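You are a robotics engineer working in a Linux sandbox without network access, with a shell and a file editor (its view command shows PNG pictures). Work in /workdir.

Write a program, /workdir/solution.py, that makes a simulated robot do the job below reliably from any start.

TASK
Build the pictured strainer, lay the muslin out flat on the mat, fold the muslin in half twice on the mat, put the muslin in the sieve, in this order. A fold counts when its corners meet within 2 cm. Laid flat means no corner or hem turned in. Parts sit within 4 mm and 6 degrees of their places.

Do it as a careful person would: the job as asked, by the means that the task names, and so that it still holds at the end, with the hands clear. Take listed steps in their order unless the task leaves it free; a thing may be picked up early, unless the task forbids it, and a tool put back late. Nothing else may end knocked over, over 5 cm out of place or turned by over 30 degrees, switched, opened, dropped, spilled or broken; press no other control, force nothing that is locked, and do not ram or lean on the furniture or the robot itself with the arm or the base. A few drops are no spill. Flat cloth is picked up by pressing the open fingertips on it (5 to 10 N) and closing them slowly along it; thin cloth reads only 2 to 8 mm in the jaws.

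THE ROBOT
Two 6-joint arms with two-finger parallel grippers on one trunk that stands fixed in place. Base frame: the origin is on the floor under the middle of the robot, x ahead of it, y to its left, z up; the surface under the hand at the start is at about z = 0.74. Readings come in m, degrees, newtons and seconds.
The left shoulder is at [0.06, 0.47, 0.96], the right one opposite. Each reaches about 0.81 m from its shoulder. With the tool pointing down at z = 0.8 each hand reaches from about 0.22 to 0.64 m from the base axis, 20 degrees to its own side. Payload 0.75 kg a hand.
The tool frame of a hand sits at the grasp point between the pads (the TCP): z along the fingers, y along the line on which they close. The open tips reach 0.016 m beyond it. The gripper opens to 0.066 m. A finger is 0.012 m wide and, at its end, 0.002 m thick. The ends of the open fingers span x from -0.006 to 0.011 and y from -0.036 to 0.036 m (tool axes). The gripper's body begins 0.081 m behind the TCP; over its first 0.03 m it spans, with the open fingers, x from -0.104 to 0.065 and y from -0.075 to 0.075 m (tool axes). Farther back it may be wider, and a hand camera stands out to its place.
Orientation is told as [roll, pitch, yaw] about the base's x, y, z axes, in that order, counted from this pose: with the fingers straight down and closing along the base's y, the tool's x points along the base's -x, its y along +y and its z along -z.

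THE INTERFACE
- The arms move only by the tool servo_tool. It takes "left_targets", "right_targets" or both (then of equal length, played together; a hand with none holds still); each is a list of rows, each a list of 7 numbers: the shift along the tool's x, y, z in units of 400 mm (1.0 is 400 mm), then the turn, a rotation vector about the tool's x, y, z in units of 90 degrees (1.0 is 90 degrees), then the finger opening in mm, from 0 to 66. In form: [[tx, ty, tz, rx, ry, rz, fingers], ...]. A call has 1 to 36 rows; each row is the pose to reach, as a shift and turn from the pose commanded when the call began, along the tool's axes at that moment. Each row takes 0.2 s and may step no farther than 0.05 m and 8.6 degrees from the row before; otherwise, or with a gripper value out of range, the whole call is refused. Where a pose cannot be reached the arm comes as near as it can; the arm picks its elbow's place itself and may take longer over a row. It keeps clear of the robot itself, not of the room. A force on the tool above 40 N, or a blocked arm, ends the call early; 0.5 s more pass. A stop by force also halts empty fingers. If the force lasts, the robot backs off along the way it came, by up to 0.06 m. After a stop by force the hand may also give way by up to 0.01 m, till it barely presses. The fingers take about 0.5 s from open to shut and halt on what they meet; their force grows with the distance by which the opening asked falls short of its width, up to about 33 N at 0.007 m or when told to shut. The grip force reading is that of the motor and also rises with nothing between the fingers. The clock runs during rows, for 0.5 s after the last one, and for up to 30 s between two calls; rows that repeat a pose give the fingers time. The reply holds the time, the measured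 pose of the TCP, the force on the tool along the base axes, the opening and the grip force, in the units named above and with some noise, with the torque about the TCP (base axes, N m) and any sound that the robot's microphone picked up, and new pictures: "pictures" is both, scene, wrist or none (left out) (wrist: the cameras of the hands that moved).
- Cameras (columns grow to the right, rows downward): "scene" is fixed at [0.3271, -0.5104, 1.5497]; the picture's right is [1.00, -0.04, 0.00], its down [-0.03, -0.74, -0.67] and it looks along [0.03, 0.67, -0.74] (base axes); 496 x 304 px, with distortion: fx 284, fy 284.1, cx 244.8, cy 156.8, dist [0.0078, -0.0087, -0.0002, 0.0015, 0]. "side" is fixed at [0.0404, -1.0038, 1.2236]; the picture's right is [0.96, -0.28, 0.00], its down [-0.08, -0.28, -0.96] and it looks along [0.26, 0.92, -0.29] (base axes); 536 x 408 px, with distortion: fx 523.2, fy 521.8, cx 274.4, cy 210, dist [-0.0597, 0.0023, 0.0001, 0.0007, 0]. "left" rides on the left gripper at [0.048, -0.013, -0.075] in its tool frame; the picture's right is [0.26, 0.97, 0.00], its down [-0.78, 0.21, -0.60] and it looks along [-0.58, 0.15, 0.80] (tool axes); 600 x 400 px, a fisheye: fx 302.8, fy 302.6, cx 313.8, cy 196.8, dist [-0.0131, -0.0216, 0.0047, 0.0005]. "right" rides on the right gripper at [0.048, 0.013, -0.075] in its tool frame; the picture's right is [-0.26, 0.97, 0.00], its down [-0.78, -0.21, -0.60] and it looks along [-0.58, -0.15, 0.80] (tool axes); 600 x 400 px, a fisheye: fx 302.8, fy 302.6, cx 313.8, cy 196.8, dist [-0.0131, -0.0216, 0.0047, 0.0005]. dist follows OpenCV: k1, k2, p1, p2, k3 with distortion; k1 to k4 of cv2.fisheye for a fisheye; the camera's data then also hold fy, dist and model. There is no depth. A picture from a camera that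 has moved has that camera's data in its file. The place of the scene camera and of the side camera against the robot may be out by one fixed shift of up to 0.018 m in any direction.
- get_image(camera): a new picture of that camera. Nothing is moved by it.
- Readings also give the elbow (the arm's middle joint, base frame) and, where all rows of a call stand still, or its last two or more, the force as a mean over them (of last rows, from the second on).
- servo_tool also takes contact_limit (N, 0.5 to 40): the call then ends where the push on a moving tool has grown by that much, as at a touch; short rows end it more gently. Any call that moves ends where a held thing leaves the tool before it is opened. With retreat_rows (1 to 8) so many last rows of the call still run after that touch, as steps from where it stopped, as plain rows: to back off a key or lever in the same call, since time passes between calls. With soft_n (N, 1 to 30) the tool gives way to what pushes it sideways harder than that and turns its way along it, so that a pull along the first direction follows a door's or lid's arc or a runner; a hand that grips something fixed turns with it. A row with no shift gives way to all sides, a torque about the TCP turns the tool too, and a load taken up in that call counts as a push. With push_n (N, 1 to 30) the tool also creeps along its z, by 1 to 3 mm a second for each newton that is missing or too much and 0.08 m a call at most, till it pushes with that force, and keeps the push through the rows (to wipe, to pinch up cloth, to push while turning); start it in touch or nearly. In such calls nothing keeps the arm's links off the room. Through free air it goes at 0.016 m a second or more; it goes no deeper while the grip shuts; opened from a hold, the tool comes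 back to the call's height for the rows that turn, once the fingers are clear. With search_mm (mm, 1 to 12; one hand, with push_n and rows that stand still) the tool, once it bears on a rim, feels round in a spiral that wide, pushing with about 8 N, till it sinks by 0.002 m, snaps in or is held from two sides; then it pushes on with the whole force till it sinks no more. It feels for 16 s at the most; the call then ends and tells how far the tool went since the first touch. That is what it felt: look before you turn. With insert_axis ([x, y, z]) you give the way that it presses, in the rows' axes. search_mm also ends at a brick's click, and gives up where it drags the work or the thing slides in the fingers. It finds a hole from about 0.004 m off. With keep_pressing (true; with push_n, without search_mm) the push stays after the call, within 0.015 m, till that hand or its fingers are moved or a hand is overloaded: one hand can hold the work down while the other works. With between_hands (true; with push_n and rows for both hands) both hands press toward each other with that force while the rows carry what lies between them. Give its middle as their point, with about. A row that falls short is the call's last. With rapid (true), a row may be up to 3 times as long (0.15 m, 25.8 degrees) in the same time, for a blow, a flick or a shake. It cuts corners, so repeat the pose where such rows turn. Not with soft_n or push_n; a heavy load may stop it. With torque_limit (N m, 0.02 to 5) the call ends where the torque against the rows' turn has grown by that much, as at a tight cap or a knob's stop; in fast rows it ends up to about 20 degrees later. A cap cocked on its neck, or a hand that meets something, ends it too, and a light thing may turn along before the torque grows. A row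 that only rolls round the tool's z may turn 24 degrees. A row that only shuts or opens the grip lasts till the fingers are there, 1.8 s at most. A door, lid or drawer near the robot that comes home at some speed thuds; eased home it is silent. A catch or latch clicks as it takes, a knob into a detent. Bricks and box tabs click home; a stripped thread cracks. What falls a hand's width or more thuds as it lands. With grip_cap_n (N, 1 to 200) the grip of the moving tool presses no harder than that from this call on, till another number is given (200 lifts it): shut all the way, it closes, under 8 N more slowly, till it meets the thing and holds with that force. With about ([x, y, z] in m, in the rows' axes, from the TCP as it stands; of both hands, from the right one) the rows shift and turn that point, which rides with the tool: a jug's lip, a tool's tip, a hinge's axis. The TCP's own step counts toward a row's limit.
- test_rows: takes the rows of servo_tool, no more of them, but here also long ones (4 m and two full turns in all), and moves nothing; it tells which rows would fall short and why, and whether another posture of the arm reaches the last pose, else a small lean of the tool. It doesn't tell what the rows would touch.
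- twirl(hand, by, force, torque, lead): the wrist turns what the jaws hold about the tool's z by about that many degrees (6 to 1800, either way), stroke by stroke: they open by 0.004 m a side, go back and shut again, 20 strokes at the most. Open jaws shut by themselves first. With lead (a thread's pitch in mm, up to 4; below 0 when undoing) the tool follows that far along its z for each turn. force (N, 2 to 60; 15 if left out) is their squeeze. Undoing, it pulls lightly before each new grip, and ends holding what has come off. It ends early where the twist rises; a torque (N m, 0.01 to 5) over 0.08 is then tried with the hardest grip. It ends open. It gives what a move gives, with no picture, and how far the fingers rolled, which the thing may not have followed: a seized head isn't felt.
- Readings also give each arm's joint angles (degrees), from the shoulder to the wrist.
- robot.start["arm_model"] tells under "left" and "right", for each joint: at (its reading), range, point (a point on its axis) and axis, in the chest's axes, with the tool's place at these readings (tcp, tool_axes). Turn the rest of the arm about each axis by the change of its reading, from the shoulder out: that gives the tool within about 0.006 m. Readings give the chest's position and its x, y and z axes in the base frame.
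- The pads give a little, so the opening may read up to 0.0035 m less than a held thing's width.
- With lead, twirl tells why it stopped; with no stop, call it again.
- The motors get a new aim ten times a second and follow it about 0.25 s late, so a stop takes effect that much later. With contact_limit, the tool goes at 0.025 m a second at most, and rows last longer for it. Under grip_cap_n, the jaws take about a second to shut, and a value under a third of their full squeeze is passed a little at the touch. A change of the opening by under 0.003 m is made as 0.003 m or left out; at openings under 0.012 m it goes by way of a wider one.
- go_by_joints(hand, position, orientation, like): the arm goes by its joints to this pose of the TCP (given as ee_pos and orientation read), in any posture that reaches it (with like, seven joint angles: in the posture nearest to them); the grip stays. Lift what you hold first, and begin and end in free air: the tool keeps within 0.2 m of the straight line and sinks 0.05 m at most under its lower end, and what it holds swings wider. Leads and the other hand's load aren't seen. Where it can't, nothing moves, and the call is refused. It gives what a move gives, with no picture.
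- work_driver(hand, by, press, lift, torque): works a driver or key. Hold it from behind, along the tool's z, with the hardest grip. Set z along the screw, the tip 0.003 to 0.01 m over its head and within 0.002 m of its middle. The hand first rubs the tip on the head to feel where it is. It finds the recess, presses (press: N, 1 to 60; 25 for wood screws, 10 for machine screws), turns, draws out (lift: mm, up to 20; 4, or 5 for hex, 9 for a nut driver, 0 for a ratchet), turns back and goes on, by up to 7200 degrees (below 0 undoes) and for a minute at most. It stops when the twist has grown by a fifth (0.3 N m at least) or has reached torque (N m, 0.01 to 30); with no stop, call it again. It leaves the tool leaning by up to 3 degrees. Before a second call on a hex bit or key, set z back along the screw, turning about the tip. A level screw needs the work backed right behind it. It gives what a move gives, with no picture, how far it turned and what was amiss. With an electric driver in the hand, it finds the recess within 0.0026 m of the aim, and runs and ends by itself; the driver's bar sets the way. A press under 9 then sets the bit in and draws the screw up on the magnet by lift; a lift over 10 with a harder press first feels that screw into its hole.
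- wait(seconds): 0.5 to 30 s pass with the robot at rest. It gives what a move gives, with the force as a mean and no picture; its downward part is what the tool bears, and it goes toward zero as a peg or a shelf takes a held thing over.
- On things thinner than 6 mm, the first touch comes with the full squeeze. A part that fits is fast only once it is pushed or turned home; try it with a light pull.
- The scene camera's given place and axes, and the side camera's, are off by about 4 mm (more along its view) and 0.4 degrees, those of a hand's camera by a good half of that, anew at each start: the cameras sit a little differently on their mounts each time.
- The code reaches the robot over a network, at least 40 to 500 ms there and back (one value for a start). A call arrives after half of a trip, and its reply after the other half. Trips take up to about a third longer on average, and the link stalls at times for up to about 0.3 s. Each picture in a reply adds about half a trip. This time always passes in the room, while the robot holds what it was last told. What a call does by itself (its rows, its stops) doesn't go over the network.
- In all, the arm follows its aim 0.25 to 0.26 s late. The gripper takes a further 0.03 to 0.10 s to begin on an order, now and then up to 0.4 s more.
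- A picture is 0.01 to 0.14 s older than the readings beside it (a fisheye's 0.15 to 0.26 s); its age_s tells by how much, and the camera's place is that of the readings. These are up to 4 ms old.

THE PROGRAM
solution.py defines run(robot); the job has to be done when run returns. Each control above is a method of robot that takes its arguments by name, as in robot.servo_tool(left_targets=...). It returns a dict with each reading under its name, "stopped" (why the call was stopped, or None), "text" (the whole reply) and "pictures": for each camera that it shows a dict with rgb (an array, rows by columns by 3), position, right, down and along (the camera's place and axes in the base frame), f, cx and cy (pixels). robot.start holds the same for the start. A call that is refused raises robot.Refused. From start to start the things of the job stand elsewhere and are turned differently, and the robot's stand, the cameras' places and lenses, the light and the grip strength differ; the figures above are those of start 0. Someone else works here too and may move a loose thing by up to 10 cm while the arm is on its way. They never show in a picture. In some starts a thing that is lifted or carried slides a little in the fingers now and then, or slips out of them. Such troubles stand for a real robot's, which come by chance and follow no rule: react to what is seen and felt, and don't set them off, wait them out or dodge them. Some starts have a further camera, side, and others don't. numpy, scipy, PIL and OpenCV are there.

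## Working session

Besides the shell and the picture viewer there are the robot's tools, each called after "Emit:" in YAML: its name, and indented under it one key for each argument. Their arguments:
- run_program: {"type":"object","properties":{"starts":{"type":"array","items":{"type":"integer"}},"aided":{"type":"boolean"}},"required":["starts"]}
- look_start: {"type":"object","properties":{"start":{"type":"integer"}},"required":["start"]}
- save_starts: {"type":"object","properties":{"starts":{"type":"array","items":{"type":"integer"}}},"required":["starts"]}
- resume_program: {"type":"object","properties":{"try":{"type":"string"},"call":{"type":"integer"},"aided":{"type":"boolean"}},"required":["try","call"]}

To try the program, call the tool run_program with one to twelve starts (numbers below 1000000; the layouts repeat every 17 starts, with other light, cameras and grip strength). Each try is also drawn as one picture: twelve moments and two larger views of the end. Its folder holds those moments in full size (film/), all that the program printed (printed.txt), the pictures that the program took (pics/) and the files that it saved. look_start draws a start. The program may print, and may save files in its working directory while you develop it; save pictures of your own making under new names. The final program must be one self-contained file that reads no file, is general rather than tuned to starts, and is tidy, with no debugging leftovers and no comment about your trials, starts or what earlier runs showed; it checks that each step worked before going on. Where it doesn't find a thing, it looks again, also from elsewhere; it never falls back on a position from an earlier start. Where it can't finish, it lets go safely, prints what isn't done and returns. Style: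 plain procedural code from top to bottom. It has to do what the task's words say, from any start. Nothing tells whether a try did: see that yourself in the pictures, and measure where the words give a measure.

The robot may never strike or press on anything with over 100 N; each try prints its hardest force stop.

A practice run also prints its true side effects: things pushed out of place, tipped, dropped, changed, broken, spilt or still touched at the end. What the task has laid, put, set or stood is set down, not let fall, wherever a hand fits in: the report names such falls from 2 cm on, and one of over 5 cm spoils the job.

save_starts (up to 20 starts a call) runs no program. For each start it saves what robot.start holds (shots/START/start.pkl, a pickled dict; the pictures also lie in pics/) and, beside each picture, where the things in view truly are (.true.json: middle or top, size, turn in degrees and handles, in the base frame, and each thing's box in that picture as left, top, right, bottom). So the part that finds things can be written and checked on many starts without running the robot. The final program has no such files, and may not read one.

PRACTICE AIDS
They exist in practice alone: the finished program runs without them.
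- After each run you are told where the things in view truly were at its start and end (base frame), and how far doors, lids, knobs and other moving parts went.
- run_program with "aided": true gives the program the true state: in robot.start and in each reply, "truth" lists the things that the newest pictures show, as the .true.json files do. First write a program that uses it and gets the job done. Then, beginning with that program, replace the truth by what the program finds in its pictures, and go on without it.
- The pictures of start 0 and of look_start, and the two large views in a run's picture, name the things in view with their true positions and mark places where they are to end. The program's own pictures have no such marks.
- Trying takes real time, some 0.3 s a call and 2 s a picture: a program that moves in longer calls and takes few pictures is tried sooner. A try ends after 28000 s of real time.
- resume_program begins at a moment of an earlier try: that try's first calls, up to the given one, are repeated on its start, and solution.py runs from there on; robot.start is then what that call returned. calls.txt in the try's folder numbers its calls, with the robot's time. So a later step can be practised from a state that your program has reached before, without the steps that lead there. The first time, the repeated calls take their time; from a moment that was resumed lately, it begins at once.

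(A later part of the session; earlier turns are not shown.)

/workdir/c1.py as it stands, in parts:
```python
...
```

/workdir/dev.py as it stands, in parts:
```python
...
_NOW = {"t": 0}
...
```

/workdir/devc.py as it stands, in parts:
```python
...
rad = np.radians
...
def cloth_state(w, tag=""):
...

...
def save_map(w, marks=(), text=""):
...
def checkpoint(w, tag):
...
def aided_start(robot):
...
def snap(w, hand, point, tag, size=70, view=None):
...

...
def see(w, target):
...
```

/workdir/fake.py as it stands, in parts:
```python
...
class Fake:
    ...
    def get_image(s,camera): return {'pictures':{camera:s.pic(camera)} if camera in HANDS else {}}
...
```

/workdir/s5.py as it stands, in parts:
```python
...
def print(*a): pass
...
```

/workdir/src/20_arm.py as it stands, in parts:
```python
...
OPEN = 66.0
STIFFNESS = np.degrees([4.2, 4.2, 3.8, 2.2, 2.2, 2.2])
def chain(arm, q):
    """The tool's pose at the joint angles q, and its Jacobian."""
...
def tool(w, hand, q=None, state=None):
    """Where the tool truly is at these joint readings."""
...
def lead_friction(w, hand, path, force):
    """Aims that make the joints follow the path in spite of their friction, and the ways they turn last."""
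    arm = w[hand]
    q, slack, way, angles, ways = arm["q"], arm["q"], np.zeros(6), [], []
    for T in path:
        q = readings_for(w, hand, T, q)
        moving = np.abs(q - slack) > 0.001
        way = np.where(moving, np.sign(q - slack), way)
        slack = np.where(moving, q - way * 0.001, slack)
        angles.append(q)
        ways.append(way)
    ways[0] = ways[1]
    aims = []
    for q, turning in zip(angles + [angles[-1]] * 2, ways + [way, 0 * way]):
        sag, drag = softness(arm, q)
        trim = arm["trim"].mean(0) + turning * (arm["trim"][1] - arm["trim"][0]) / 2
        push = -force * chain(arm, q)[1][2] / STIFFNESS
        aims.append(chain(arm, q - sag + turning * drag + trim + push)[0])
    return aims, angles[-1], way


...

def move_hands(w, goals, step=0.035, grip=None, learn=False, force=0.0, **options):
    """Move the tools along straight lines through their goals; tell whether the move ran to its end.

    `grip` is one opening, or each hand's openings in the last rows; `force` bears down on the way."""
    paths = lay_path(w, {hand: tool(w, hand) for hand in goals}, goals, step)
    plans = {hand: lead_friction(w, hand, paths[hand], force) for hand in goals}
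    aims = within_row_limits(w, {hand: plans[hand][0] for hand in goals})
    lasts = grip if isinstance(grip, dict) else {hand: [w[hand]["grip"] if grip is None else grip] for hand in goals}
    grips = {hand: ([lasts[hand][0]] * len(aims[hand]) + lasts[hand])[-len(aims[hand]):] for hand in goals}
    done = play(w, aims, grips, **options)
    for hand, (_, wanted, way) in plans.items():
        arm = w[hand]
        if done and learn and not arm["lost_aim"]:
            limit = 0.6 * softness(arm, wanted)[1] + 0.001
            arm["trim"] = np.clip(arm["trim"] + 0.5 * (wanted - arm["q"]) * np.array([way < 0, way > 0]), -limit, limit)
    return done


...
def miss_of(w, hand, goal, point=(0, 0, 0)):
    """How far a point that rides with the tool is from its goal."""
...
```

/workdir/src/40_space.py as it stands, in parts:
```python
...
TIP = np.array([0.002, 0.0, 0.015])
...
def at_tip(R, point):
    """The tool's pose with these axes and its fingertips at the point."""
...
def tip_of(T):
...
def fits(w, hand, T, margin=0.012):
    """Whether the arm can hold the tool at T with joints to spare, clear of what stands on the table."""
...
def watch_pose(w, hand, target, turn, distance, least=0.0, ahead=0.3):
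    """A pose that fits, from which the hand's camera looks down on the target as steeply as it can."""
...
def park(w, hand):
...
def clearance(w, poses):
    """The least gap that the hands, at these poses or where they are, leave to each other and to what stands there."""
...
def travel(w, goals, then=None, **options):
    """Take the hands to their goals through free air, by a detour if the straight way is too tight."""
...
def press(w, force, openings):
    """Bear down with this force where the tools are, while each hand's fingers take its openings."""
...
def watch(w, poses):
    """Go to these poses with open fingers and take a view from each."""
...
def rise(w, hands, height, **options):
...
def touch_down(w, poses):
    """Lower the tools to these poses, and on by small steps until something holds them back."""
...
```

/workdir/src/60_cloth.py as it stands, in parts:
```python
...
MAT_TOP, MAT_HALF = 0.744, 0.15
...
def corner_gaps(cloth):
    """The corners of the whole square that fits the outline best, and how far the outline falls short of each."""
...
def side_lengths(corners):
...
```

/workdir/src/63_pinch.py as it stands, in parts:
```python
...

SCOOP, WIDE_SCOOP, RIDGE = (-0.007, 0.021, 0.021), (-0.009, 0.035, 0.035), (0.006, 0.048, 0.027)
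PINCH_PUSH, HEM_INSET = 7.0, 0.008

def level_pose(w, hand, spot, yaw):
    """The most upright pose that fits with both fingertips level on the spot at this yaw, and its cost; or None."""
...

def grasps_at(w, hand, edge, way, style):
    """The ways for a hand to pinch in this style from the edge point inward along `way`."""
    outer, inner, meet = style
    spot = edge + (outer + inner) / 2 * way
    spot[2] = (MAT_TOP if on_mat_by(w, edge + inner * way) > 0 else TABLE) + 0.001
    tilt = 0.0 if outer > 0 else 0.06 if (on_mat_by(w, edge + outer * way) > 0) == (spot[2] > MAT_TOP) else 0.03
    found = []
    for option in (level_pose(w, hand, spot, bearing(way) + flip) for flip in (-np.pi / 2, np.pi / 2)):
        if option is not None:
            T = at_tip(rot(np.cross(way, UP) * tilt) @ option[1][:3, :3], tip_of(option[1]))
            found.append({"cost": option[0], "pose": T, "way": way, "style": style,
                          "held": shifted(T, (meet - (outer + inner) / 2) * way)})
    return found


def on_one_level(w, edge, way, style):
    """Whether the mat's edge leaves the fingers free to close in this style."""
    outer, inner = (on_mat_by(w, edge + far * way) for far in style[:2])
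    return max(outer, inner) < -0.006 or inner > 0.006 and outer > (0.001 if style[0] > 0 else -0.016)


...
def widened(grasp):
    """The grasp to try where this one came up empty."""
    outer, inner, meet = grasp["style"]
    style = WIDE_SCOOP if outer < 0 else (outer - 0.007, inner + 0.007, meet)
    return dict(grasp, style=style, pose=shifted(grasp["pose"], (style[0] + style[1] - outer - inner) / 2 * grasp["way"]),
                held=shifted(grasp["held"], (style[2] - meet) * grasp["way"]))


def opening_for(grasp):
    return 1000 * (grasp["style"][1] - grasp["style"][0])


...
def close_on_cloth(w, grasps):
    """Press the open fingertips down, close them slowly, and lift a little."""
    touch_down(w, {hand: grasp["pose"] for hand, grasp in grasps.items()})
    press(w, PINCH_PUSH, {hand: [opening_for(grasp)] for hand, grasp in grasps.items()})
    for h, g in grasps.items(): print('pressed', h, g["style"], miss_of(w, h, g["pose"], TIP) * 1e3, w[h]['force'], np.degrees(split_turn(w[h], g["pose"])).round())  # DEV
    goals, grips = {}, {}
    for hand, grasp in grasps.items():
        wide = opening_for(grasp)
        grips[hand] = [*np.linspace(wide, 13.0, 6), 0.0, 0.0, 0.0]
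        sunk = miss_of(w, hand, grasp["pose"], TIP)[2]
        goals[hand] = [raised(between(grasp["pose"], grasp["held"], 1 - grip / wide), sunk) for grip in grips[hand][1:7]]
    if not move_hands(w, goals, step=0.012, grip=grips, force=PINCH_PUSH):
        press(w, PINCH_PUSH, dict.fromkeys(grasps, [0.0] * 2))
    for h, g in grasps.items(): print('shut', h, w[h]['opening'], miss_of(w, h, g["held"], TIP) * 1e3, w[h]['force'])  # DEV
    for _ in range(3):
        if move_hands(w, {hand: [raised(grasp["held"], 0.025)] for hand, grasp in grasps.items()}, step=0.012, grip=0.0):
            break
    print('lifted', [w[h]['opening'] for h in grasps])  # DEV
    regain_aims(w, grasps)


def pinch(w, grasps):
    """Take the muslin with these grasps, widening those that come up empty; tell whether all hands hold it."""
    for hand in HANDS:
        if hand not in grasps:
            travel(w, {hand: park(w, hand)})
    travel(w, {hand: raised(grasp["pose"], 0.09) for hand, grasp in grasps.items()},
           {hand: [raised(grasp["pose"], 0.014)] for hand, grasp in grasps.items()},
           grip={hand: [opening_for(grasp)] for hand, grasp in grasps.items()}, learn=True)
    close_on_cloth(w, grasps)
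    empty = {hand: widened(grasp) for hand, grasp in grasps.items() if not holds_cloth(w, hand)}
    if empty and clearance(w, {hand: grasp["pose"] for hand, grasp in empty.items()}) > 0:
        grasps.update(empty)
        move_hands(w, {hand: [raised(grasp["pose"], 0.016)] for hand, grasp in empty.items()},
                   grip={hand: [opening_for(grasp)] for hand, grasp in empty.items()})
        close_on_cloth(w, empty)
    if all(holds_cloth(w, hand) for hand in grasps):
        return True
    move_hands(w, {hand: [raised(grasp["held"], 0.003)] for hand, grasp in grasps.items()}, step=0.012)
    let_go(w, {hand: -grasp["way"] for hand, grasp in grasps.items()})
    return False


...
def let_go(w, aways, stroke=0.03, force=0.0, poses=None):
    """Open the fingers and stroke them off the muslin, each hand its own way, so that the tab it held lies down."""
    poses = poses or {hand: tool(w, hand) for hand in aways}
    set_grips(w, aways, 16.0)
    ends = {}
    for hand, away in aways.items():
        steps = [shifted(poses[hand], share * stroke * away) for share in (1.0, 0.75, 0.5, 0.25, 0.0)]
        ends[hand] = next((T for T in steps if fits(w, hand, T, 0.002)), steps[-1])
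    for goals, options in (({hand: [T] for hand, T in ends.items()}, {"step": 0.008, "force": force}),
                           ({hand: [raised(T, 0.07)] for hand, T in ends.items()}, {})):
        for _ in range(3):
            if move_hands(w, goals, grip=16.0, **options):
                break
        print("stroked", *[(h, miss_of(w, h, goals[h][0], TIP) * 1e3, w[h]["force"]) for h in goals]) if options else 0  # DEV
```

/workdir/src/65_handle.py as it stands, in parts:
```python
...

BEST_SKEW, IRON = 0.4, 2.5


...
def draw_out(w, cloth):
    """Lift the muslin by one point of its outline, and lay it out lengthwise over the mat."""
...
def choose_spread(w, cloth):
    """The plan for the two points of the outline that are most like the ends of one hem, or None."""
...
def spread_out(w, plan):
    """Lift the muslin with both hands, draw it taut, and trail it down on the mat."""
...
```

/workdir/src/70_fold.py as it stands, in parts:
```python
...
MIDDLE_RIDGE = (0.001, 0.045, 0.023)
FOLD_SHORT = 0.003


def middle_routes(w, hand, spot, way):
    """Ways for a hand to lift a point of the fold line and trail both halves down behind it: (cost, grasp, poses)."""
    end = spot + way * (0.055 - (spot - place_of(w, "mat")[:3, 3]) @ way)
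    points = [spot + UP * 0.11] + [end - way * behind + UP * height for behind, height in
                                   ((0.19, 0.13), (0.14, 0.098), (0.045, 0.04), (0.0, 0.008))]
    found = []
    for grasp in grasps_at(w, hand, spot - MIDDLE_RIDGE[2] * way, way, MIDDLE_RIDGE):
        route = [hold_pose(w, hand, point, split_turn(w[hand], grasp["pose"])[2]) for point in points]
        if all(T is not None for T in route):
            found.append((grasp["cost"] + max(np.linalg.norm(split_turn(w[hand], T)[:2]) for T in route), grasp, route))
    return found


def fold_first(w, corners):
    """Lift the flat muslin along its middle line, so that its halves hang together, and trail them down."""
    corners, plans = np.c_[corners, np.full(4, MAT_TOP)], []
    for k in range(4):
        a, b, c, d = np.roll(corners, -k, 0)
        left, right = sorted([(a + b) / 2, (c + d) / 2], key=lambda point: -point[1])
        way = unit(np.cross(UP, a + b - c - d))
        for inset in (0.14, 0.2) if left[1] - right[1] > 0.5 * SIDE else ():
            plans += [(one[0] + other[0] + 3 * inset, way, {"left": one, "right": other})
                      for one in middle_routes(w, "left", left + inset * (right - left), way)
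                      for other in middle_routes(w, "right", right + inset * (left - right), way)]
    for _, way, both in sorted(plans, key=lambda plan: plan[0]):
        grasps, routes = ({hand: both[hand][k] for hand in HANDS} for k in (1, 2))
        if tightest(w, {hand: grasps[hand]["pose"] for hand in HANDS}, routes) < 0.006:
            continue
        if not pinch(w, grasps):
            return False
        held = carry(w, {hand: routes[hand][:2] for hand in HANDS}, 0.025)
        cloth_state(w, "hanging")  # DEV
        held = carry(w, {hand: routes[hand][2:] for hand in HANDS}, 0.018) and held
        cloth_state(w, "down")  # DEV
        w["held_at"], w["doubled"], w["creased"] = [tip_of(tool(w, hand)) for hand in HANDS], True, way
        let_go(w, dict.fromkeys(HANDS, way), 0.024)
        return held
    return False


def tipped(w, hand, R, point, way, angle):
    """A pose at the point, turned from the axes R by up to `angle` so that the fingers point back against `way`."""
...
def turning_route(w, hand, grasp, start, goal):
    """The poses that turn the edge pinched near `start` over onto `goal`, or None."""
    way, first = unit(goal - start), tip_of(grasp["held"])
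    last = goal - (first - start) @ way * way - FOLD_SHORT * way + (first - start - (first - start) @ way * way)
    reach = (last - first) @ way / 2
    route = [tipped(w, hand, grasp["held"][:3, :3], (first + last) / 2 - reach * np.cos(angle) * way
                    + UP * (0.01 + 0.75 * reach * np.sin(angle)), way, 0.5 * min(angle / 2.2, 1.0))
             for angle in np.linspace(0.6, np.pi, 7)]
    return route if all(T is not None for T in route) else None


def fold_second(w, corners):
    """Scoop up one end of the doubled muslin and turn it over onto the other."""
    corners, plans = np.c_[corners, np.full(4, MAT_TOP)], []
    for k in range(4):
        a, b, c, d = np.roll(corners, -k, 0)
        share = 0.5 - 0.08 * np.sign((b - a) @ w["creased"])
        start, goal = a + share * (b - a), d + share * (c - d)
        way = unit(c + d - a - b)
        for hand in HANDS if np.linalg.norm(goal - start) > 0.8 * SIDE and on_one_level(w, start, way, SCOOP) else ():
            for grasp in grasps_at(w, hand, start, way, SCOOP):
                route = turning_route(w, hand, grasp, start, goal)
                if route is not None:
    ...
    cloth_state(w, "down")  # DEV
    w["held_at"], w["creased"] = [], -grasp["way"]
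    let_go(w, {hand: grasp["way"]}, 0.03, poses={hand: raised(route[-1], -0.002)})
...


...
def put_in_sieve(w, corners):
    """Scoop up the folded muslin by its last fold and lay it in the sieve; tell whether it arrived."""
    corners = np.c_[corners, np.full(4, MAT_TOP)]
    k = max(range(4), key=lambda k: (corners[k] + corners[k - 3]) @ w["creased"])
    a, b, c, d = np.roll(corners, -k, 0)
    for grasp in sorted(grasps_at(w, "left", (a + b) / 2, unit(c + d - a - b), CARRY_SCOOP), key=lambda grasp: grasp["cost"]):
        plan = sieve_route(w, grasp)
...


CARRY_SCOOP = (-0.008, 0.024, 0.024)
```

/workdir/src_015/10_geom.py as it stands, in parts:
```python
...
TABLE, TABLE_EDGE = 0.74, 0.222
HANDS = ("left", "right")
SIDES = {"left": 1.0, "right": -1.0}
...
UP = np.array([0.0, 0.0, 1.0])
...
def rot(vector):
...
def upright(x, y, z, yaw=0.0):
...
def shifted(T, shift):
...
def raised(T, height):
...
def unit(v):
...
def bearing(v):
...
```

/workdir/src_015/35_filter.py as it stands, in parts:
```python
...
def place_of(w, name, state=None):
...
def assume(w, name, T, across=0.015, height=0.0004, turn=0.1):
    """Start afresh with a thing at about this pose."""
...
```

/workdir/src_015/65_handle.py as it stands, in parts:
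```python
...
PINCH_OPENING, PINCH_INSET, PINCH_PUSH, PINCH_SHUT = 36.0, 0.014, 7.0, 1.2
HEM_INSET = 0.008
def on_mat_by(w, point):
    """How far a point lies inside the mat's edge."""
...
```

View /workdir/runs/025_start3/snaps.png

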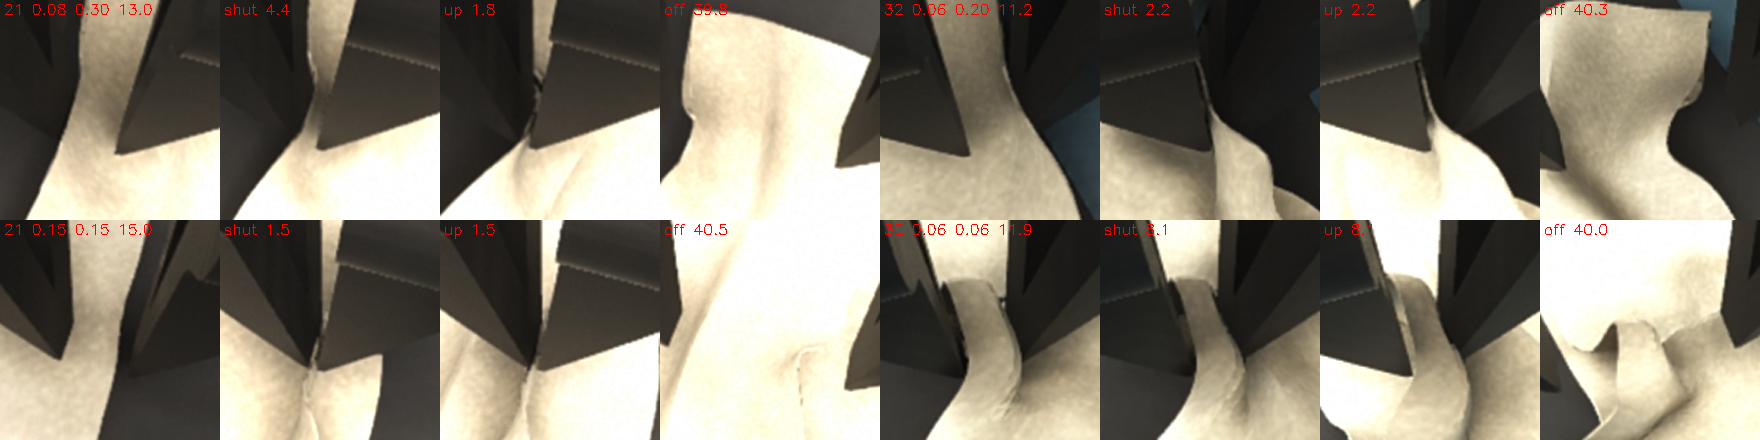

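```bash
cd /workdir && cp -r src src_023 && python3 - <<'E'
import re
def sub(f,a,b,n=1):
    s=open(f).read(); assert s.count(a)>=1,(f,a); open(f,'w').write(s.replace(a,b) if n==0 else s.replace(a,b,n))
f='src/20_arm.py'
sub(f,"        push = -force * chain(arm, q)[1][2] / STIFFNESS\n        aims.append","        push = force @ chain(arm, q)[1][:3] / STIFFNESS\n        aims.append")
sub(f,"learn=False, force=0.0, **options","learn=False, forces=None, **options")
sub(f,"`force` bears down on the way.","`forces` is what each hand exerts on the way.")
sub(f,"lead_friction(w, hand, paths[hand], force) for","lead_friction(w, hand, paths[hand], forces[hand] if forces else np.zeros(3)) for")
f='src/63_pinch.py'
s=open(f).read()
a=s.index("def grasps_at");b=s.index("def on_one_level")
s=s[:a]+'''def closing_pose(grasp, opening):
    """The tool's pose at this opening (mm). A scoop leans over as it closes, which keeps the outer finger down."""
    outer, inner, meet = grasp["style"]
    wide, way = opening_for(grasp), grasp["way"]
    roll = np.interp(opening, [13.0, wide], [grasp["lean"], min(grasp["lean"], 0.08)])
    R = rot(np.cross(way, UP) * roll) @ grasp["axes"]
    outer_tip = grasp["edge"] + (meet + (outer - meet) * opening / wide) * way + UP * 0.002 * np.sin(roll)
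    return at_tip(R, outer_tip + np.sign(R[:, 1] @ way) * R[:, 1] * opening / 2000)


def with_poses(grasp):
    return dict(grasp, pose=closing_pose(grasp, opening_for(grasp)), held=closing_pose(grasp, 0.0))


def grasps_at(w, hand, edge, way, style):
    """The ways for a hand to pinch in this style from the edge point inward along `way`."""
    outer, inner, _ = style
    spot = edge + (outer + inner) / 2 * way
    spot[2] = (MAT_TOP if on_mat_by(w, edge + inner * way) > 0 else TABLE) + 0.001
    level = (on_mat_by(w, edge + outer * way) > 0) == (spot[2] > MAT_TOP)
    found = []
    for cost, T in filter(None, (level_pose(w, hand, spot, bearing(way) + flip) for flip in (-np.pi / 2, np.pi / 2))):
        for lean in (0.0,) if outer > 0 else (0.3, 0.22, 0.14, 0.06) if level else (0.03,):
            grasp = with_poses({"axes": T[:3, :3], "edge": np.r_[edge[:2], tip_of(T)[2] - 0.001], "way": way,
                                "style": style, "lean": lean, "cost": cost + (outer < 0) * 3 * (0.3 - lean)})
            if fits(w, hand, grasp["held"], 0.006) and fits(w, hand, raised(grasp["held"], 0.025), 0.006):
                found.append(grasp)
                break
    return found


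'''+s[b:]
a=s.index("    style = WIDE_SCOOP");b=s.index("def opening_for")
s=s[:a]+'''    return with_poses(dict(grasp, style=WIDE_SCOOP if outer < 0 else (outer - 0.007, inner + 0.007, meet)))


'''+s[b:]
a=s.index("    goals, grips = {}, {}");b=s.index("        press(w, PINCH_PUSH, dict.fromkeys")
s=s[:a]+'''    goals, grips, forces = {}, {}, {}
    for hand, grasp in grasps.items():
        grips[hand] = [*np.linspace(opening_for(grasp), 13.0, 7)[1:], 13.0, 13.0, 0.0, 0.0, 0.0]
        sunk = miss_of(w, hand, grasp["pose"], TIP)[2]
        goals[hand] = [raised(closing_pose(grasp, grip), sunk) for grip in grips[hand][:8] + [4.0, 0.0]]
        forces[hand] = PINCH_PUSH * (0.6 * (grasp["lean"] > 0.1) * grasp["way"] - UP)
    if not move_hands(w, goals, step=0.03, grip={hand: own + [0.0] * 2 for hand, own in grips.items()}, forces=forces):
'''+s[b:]
s=s.replace('{"step": 0.008, "force": force}','{"step": 0.008, "forces": dict.fromkeys(ends, -force * UP)}')
s=s.replace("SCOOP, WIDE_SCOOP, RIDGE = (-0.007, 0.021, 0.021), (-0.009, 0.035, 0.035)","SCOOP, WIDE_SCOOP, RIDGE = (-0.007, 0.021, 0.021), (-0.009, 0.028, 0.028)")
s=s.replace("PINCH_PUSH, HEM_INSET = 7.0","PINCH_PUSH, HEM_INSET = 6.0")
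open(f,'w').write(s)
open('src/65_handle.py','a').write('''

def smoothing_stroke(w, corner, inward):
    """The best way to pin the muslin near a corner with one finger and stroke out over it with the other, or None."""
    options = []
    for hand in HANDS:
        for skew in (0.0, 0.35, -0.35, 0.65, -0.65):
            way = rot(UP * skew) @ inward
            edge = corner + 0.009 * (inward - way)
            options += [(grasp["cost"] + 2 * skew ** 2, hand, grasp) for grasp in grasps_at(w, hand, edge, way, SMOOTHING)
                        if fits(w, hand, shifted(grasp["pose"], -0.008 * way), 0.006)]
    return min(options, key=lambda option: option[0])[1:] if options else None


def smooth_corners(w, strokes):
    """Press the shut fingertips on the muslin and open them, so that the outer ones lay its corners down."""
    shut = {hand: closing_pose(grasp, 4.0) for hand, grasp in strokes.items()}
    come_over(w, shut, dict.fromkeys(strokes, [4.0]))
    touch_down(w, shut)
    goals, grips = {}, [*np.linspace(4.0, 58.0, 9)[1:], OPEN]
    for hand, grasp in strokes.items():
        sunk = miss_of(w, hand, shut[hand], TIP)[2]
        goals[hand] = [raised(closing_pose(grasp, grip), sunk) for grip in grips]
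    move_hands(w, goals, step=0.03, grip=dict.fromkeys(strokes, grips + [OPEN] * 3),
               forces={hand: -SMOOTH_PUSH * (UP + 0.3 * grasp["way"]) for hand, grasp in strokes.items()})
    print("smoothed", *[(h, miss_of(w, h, goals[h][-1], TIP) * 1e3, w[h]["force"]) for h in goals])  # DEV
    rise(w, strokes, 0.06)


def smooth_out(w, corners):
    """Stroke down those corners of the spread muslin that a hand can reach, two at a time where there is room."""
    corners = np.c_[corners, np.full(4, MAT_TOP)]
    strokes = [stroke for corner in sorted(corners, key=lambda corner: corner[0])
               if (stroke := smoothing_stroke(w, corner, unit(corners.mean(0) - corner)))]
    print("strokes", [(h, g["edge"][:2].round(2), round(g["cost"], 1)) for h, g in strokes])  # DEV
    while strokes:
        now = dict([strokes.pop(0)])
        if strokes and strokes[0][0] not in now:
            both = {**now, strokes[0][0]: strokes[0][1]}
            if clearance(w, {hand: grasp["held"] for hand, grasp in both.items()}) > 0.005:
                now = dict(both, **dict([strokes.pop(0)]))
        smooth_corners(w, now)
        cloth_state(w, "smoothed")  # DEV
''')
sub('src/65_handle.py',"BEST_SKEW, IRON = 0.4, 2.5","BEST_SKEW, IRON = 0.4, 2.5\nSMOOTHING, SMOOTH_PUSH = (0.001, 0.059, 0.059), 4.0")
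sub('src/63_pinch.py','''def pinch(w, grasps):
    """Take the muslin with these grasps, widening those that come up empty; tell whether all hands hold it."""
    for hand in HANDS:
        if hand not in grasps:
            travel(w, {hand: park(w, hand)})
    travel(w, {hand: raised(grasp["pose"], 0.09) for hand, grasp in grasps.items()},
           {hand: [raised(grasp["pose"], 0.014)] for hand, grasp in grasps.items()},
           grip={hand: [opening_for(grasp)] for hand, grasp in grasps.items()}, learn=True)
''','''def come_over(w, poses, grips):
    """Bring these hands down to just above their poses, with the other one out of the way."""
    for hand in HANDS:
        if hand not in poses and np.linalg.norm(miss_of(w, hand, park(w, hand))) > 0.03:
            travel(w, {hand: park(w, hand)})
    travel(w, {hand: raised(T, 0.08) for hand, T in poses.items()}, {hand: [raised(T, 0.014)] for hand, T in poses.items()},
           grip=grips, learn=True)


def pinch(w, grasps):
    """Take the muslin with these grasps, widening those that come up empty; tell whether all hands hold it."""
    come_over(w, {hand: grasp["pose"] for hand, grasp in grasps.items()},
              {hand: [opening_for(grasp)] for hand, grasp in grasps.items()})
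''')
f='src/70_fold.py'
sub(f,'''    k = max(range(4), key=lambda k: (corners[k] + corners[k - 3]) @ w["creased"])
    a, b, c, d = np.roll(corners, -k, 0)
    for grasp in sorted(grasps_at(w, "left", (a + b) / 2, unit(c + d - a - b), CARRY_SCOOP), key=lambda grasp: grasp["cost"]):''',
'''    own, other = w["creases"][::-1] if CARRY_BY != 1 else w["creases"]
    k = max(range(4), key=lambda k: (corners[k] + corners[k - 3]) @ own)
    a, b, c, d = np.roll(corners, -k, 0)
    edge = (a + b) / 2 + (CARRY_BY == 2) * 0.22 * (b - a) * np.sign((b - a) @ other)
    for grasp in sorted(grasps_at(w, "left", edge, unit(c + d - a - b), CARRY_SCOOP), key=lambda grasp: grasp["cost"]):''')
sub(f,'w["held_at"], w["creased"] = [], -grasp["way"]','w["held_at"], w["creases"] = [], [w["creased"], -grasp["way"]]')
sub(f,"CARRY_SCOOP = (-0.008, 0.024, 0.024)","CARRY_SCOOP, CARRY_BY = (-0.008, 0.026, 0.026), 0")
sub(f,'''def middle_routes(w, hand, spot, way):
    """Ways for a hand to lift a point of the fold line and trail both halves down behind it: (cost, grasp, poses)."""
    end = spot + way * (0.055 - (spot - place_of(w, "mat")[:3, 3]) @ way)
    points = [spot + UP * 0.11]''','''def middle_routes(w, hand, spot, aside, way):
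    """Ways for a hand to lift a point of the fold line and trail both halves down behind it: (cost, grasp, poses)."""
    end = spot + aside + way * (0.055 - (spot - place_of(w, "mat")[:3, 3]) @ way)
    points = [spot + UP * 0.11]''')
sub(f,'''        for inset in (0.14, 0.2) if''','''        along = unit(left - right)
        centring = along * ((place_of(w, "mat")[:3, 3] - corners.mean(0)) @ along - 0.008)
        for inset in (0.14, 0.2) if''')
sub(f,'left + inset * (right - left), way)','left + inset * (right - left), centring + TAUT * along, way)')
sub(f,'right + inset * (left - right), way)]','right + inset * (left - right), centring - TAUT * along, way)]')
sub(f,"FOLD_SHORT = 0.003","FOLD_SHORT, TAUT = 0.0, 0.002")
sub(f,'''tipped(w, hand, grasp["held"][:3, :3],''','''tipped(w, hand, grasp["axes"],''')
sub(f,'''way, 0.5 * min(angle / 2.2, 1.0))''','''way, 0.8 * min(angle / 2.2, 1.0) - 0.3)''')
E
cat > t5.py <<'E'

_close = close_on_cloth
def close_on_cloth(w, grasps):
    _close(w, grasps)
    if w.get("_folding"):
        for h in grasps: snap(w, h, tip_of(tool(w, h)), "up %.1f" % (w[h]["opening"] * 1e3), 100)
def close_up(w, corners):
    h = "right" if corners.mean(0)[1] < .03 else "left"; c = w["true_corners"]
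    for p in ([c.mean(0)] if np.ptp(c, axis=0).max() < .1 else []):
        v = watch(w, {h: watch_pose(w, h, p, -SIDES[h] * 1.0, .17), HANDS[h == "left"]: park(w, HANDS[h == "left"])})[0]; snap(w, h, p, "stack", 90, v)
def run(robot):
    global BEST_SKEW, IRON, CARRY_BY, TAUT
    w = aided_start(robot); m = place_of(w, "mat")[:3, 3]; v = w["var"]
    BEST_SKEW = [.1, .7][v % 2]; CARRY_BY = v % 3; TAUT = [.001, .004][v // 6 % 2]
    target = np.array([.52, -.22, MAT_TOP]); flat = smoothed = False
    for k in range(11):
        checkpoint(w, k)
        cloth, corners, miss, gaps = see(w, target)
        flat = smoothed and cloth["share"] > .98 and gaps.max() < .009 and side_lengths(corners).min() > .23
        if flat or k == 10 or _NOW["t"] > 370: break
        if not smoothed and cloth["share"] > .94 and gaps.max() < .024:
            print("SMOOTH"); smooth_out(w, corner_gaps(cloth)[0]); smoothed = True; w["held_at"] = []; continue
        smoothed = False
        plan = choose_spread(w, cloth) if cloth["middle"][1] > -.15 else None
        if plan: print("plan", plan["score"], plan["hem"], plan["way"], [g["lean"] for g in plan["grasps"].values()]); spread_out(w, plan)
        else: draw_out(w, cloth)
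        target = m + [0, -.02, 0] if cloth_state(w).mean(0)[1] > -.15 else cloth["middle"]
    if flat or cloth["share"] > .96 and gaps.max() < .015:
        for step in (fold_first, fold_second):
            checkpoint(w, "fold"); print("fold plan"); w["_folding"] = step is fold_second
            if not step(w, corners): return
            cloth, corners, miss, gaps = see(w, target)
        close_up(w, corners)
        checkpoint(w, "sieve"); sv = w["true_sieve"]
        assume(w, "sieve", upright(*sv["centre"][:2], .774, rad(sv["yaw"])))
        put_in_sieve(w, corners); cloth_state(w, "end"); w["robot"].get_image(camera="scene")
    if "_map" in w: save_map(w)
E
cat fake.py | head -70
```

```text
"""a kinematic stand-in for the robot, to catch slips in the code before a real try"""
import sys,pickle,numpy as np,cv2,os,json,glob
src=open('/workdir/solution.py').read();G={};exec(compile(src,'solution.py','exec'),G);globals().update({k:v for k,v in G.items() if k not in('print','__builtins__')})
from c1 import truths
class Fake:
    class Refused(Exception): pass
    def __init__(s,k,poly):
        s.start=pickle.load(open(f'/workdir/shots/{k}/start.pkl','rb'));s.T=truths(k);s.start['truth']=[t for v in s.T.values() for t in v]
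        s.w=new_world(s);s.aim={h:s.w[h]['read'] for h in HANDS};s.op={h:.066 for h in HANDS};s.t=0;s.polys=poly;s.n=0;s.q={h:s.w[h]['q'] for h in HANDS}
    def pic(s,h):
        p=dict(s.start['pictures'][h]);p['camera']=s.pose[h]@s.w[h]['mount'];uv=np.stack(np.indices((400,600))[::-1],-1).astype(float)
        d=sight_lines(p,uv);o=p['camera'][:3,3];P=o+d*((.744-o[2])/np.minimum(d[...,2],-1e-3))[...,None]
        m=s.T['mat'][0];L=apply(inv(upright(*m['centre'],np.radians(m['yaw']))),P);im=np.zeros((400,600,3),np.uint8)+np.uint8([150,190,215]);im[np.abs(L[...,:2]).max(2)<.15]=110
        poly=np.array(s.polys[min(s.n,len(s.polys)-1)]);poly=poly+(m['centre'][:2] if s.n else 0)
        im[(cross2(np.roll(poly,-1,0)-poly,P[...,None,:2]-poly)>0).all(2)]=245;p['rgb']=im;del p['camera'];return p
    def reply(s,hands=(),pictures='none'):
        r={'t':s.t,'stopped':None,'text':'','truth':s.start['truth']};s.pose={}
        for h in HANDS:
            q=solve_joints(s.w[h],s.aim[h],s.q[h])
            if q is None: q=s.q[h];r['text']+=h+' hand out of reach'
            if ((q<s.w[h]['range'][:,0])|(q>s.w[h]['range'][:,1])).any(): print('JOINT LIMIT',h,np.degrees(q))
            s.q[h]=q;q=q+softness(s.w[h],q)[0];z=tip_of(chain(s.w[h],q)[0])[2];q=q if z>.744 else solve_joints(s.w[h],raised(chain(s.w[h],q)[0],.744-z),q);T=s.pose[h]=chain(s.w[h],q)[0];R=T[:3,:3]@DOWN
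            r.update({h+'_ee_pos':T[:3,3],h+'_orientation':np.degrees([np.arctan2(R[2,1],R[2,2]),-np.arcsin(R[2,0]),np.arctan2(R[1,0],R[0,0])]),h+'_joint angles':np.insert(np.degrees(q),2,0),h+'_opening':s.op[h],h+'_wrist_force':[0,0,0],h+'_grasp_force':0})
        r['pictures']={h:s.pic(h) for h in hands} if pictures in('wrist','both') else {}
        return r
    def go_by_joints(s,hand,position,orientation,like):
        r,p,y=np.radians(orientation);s.aim[hand]=pose(tool_axes(y,p,r),position);s.t+=1;return s.reply()
    def get_image(s,camera): return {'pictures':{camera:s.pic(camera)} if camera in HANDS else {}}
    def wait(s,seconds): return s.reply()
    def servo_tool(s,pictures='none',**k):
        hs=[h for h in HANDS if h+'_targets' in k];A={h:s.aim[h] for h in hs};was=min(s.op.values());worst=np.ones(2)
        for i in range(len(k[hs[0]+'_targets'])):
            for h in hs:
                r=np.array(k[h+'_targets'][i]);T=A[h]@from6(np.r_[r[:3]*.4,r[3:6]*np.pi/2]);d=to6(inv(s.aim[h])@T)
                assert np.linalg.norm(d[:3])<.05*(1+2*k.get('rapid',0)) and np.linalg.norm(d[3:])<.15*(1+2*k.get('rapid',0)),d
                s.aim[h]=T;s.op[h]=max(r[6]/1e3,.0016);q=solve_joints(s.w[h],T,s.q[h]);s.q[h]=s.q[h] if q is None else q
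            B={h:arm_balls(s.w,h,s.aim[h]) for h in HANDS};g=gap_between(*B.values())
            b=s.T['strainer base'][0];rl=room_left(B['left'],[(upright(*b['centre'][:2],.868,np.radians(b['yaw'])),.122,.096),(upright(*b['centre'][:2],.892,np.radians(b['yaw'])),.088,.088)])
            worst=np.minimum(worst,[g,rl])
            s.t+=.2
        if worst.min()<0: print('CLASH call',len(G['_LOG']),worst)
        if was<.003 and min(s.op.values())>.003 and 15<min(s.op.values())*1e3<17: s.n+=1
        s.t+=.7;return s.reply(hs,pictures)
POLY=[[[.5,-.29],[.62,-.3],[.63,-.22],[.54,-.18],[.49,-.23]],[[0,-.17],[.06,.03],[0,.11],[-.04,.04]],[[-.07,-.2],[.1,-.04],[-.07,.12]],[[-.12,-.13],[.1,-.12],[.12,.1],[-.08,.1]],[[-.12,-.13],[.12,-.13],[.12,.11],[-.12,.11]],[[-.12,-.13],[.0,-.13],[.0,.11],[-.12,.11]],[[-.12,-.13],[.0,-.13],[.0,-.01],[-.12,-.01]]]
if __name__=='__main__':
    os.makedirs('/tmp/fk',exist_ok=True);os.chdir('/tmp/fk')
    for k in map(int,sys.argv[1:]):
        G['_LOG'].clear();G['_OUT'].clear();print('start',k);G['run'](Fake(k,POLY))
```

```bash
cd /workdir && ./mk t5.py && time python3 fake.py 0 7 8 && grep -E "strokes|SMOOTH|plan|TIGHT" /tmp/fk/log.txt | cut -c1-250
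```

```text
start 0
wall 11 cpu 11 [141 379.1] quad 0.0014 [0.117  0.1175 0.117  0.1185] gaps [90. 89. 89. 90.]
start 7
wall 12 cpu 12 99.5]   cloth end [[0.544, -0.183, 0.741], [0.49, -0.228, 0.741], [0.584, -0.291, 0.767], [0.629, -0.221, 0.741]] 0.22 0.789 [0.07  0.116 0.087 0.093]
start 8
wall 12 cpu 12 90.0]   cloth end [[0.544, -0.183, 0.741], [0.49, -0.228, 0.741], [0.584, -0.291, 0.767], [0.629, -0.221, 0.741]] 0.22 0.789 [0.07  0.116 0.087 0.093]
[ 22  66.8] plan 2.5237 False -1.0 [0.3, 0.3]
[ 39 112.3] plan 4.768 True 1.0 [0.0, 0.3]
[ 62 168.4] plan 6.0632 True 1.0 [0.3, 0.3]
[ 84 224.4] SMOOTH
[ 84 224.4] strokes [('left', array([ 0.26, -0.08]), np.float64(0.0)), ('left', array([0.26, 0.16]), np.float64(0.2)), ('right', array([ 0.5 , -0.08]), np.float64(0.0)), ('left', array([0.5 , 0.16]), np.float64(0.0))]
[ 99 273.3] fold plan
[112 315.0] fold plan
real	0m35.761s
user	0m34.997s
sys	0m0.801s
```

```bash
cd /workdir && sed -i 's/options += \[(grasp\["cost"\] + 2 \* skew \*\* 2, hand, grasp) for grasp in grasps_at(w, hand, edge, way, SMOOTHING)/options += [(grasp["cost"] + 2 * skew ** 2 + 0.2 * SIDES[hand] * inward[1], hand, grasp)\n                        for grasp in grasps_at(w, hand, edge, way, SMOOTHING)/' src/65_handle.py && ./mk t5.py && python3 fake.py 0 && grep -E "strokes|SMOOTH|plan|TIGHT|quad" /tmp/fk/log.txt | cut -c1-250
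```

```text
start 0
wall 12 cpu 12 [141 379.1] quad 0.0014 [0.117  0.1175 0.117  0.1185] gaps [90. 89. 89. 90.]
[ 12  33.8] quad 0.0138 [0.1333 0.0874 0.1155 0.1069] gaps [ 97.  98. 106. 108.]
[ 23  67.1] quad 1.0 [0.2592 0.0933 0.2592 0.0933] gaps [ 91.  75. 140.  98.]
[ 23  67.1] plan 2.3785 False -1.0 [0.3, 0.3]
[ 41 114.9] quad 1.0 [0.3152 0.1737 0.0753 0.1745] gaps [ 58.  58. 100. 100.]
[ 41 114.9] plan 4.8172 True 1.0 [0.3, 0.0]
[ 63 168.5] quad 0.0016 [0.2183 0.2176 0.1983 0.2305] gaps [ 5. 32. 15. 36.]
[ 63 168.5] plan 6.0066 True -1.0 [0.3, 0.3]
[ 84 223.8] quad 0.002 [0.2371 0.2372 0.2368 0.2384] gaps [5. 5. 7. 5.]
[ 84 223.8] SMOOTH
[ 84 223.8] strokes [('right', array([ 0.29, -0.12]), np.float64(0.2)), ('left', array([0.29, 0.12]), np.float64(0.2)), ('right', array([ 0.53, -0.12]), np.float64(0.0)), ('left', array([0.53, 0.12]), np.float64(0.0))]
[ 99 270.3] quad 0.0021 [0.237  0.2373 0.237  0.2383] gaps [5. 5. 7. 5.]
[ 99 270.3] plan 6.1243 True -1.0 [0.3, 0.3]
[120 325.4] quad 0.0019 [0.1184 0.2368 0.1185 0.2376] gaps [62. 62. 62. 62.]
[120 325.4] plan 6.2853 True 1.0 [0.0, 0.0]
[141 379.1] quad 0.0014 [0.117  0.1175 0.117  0.1185] gaps [90. 89. 89. 90.]
```

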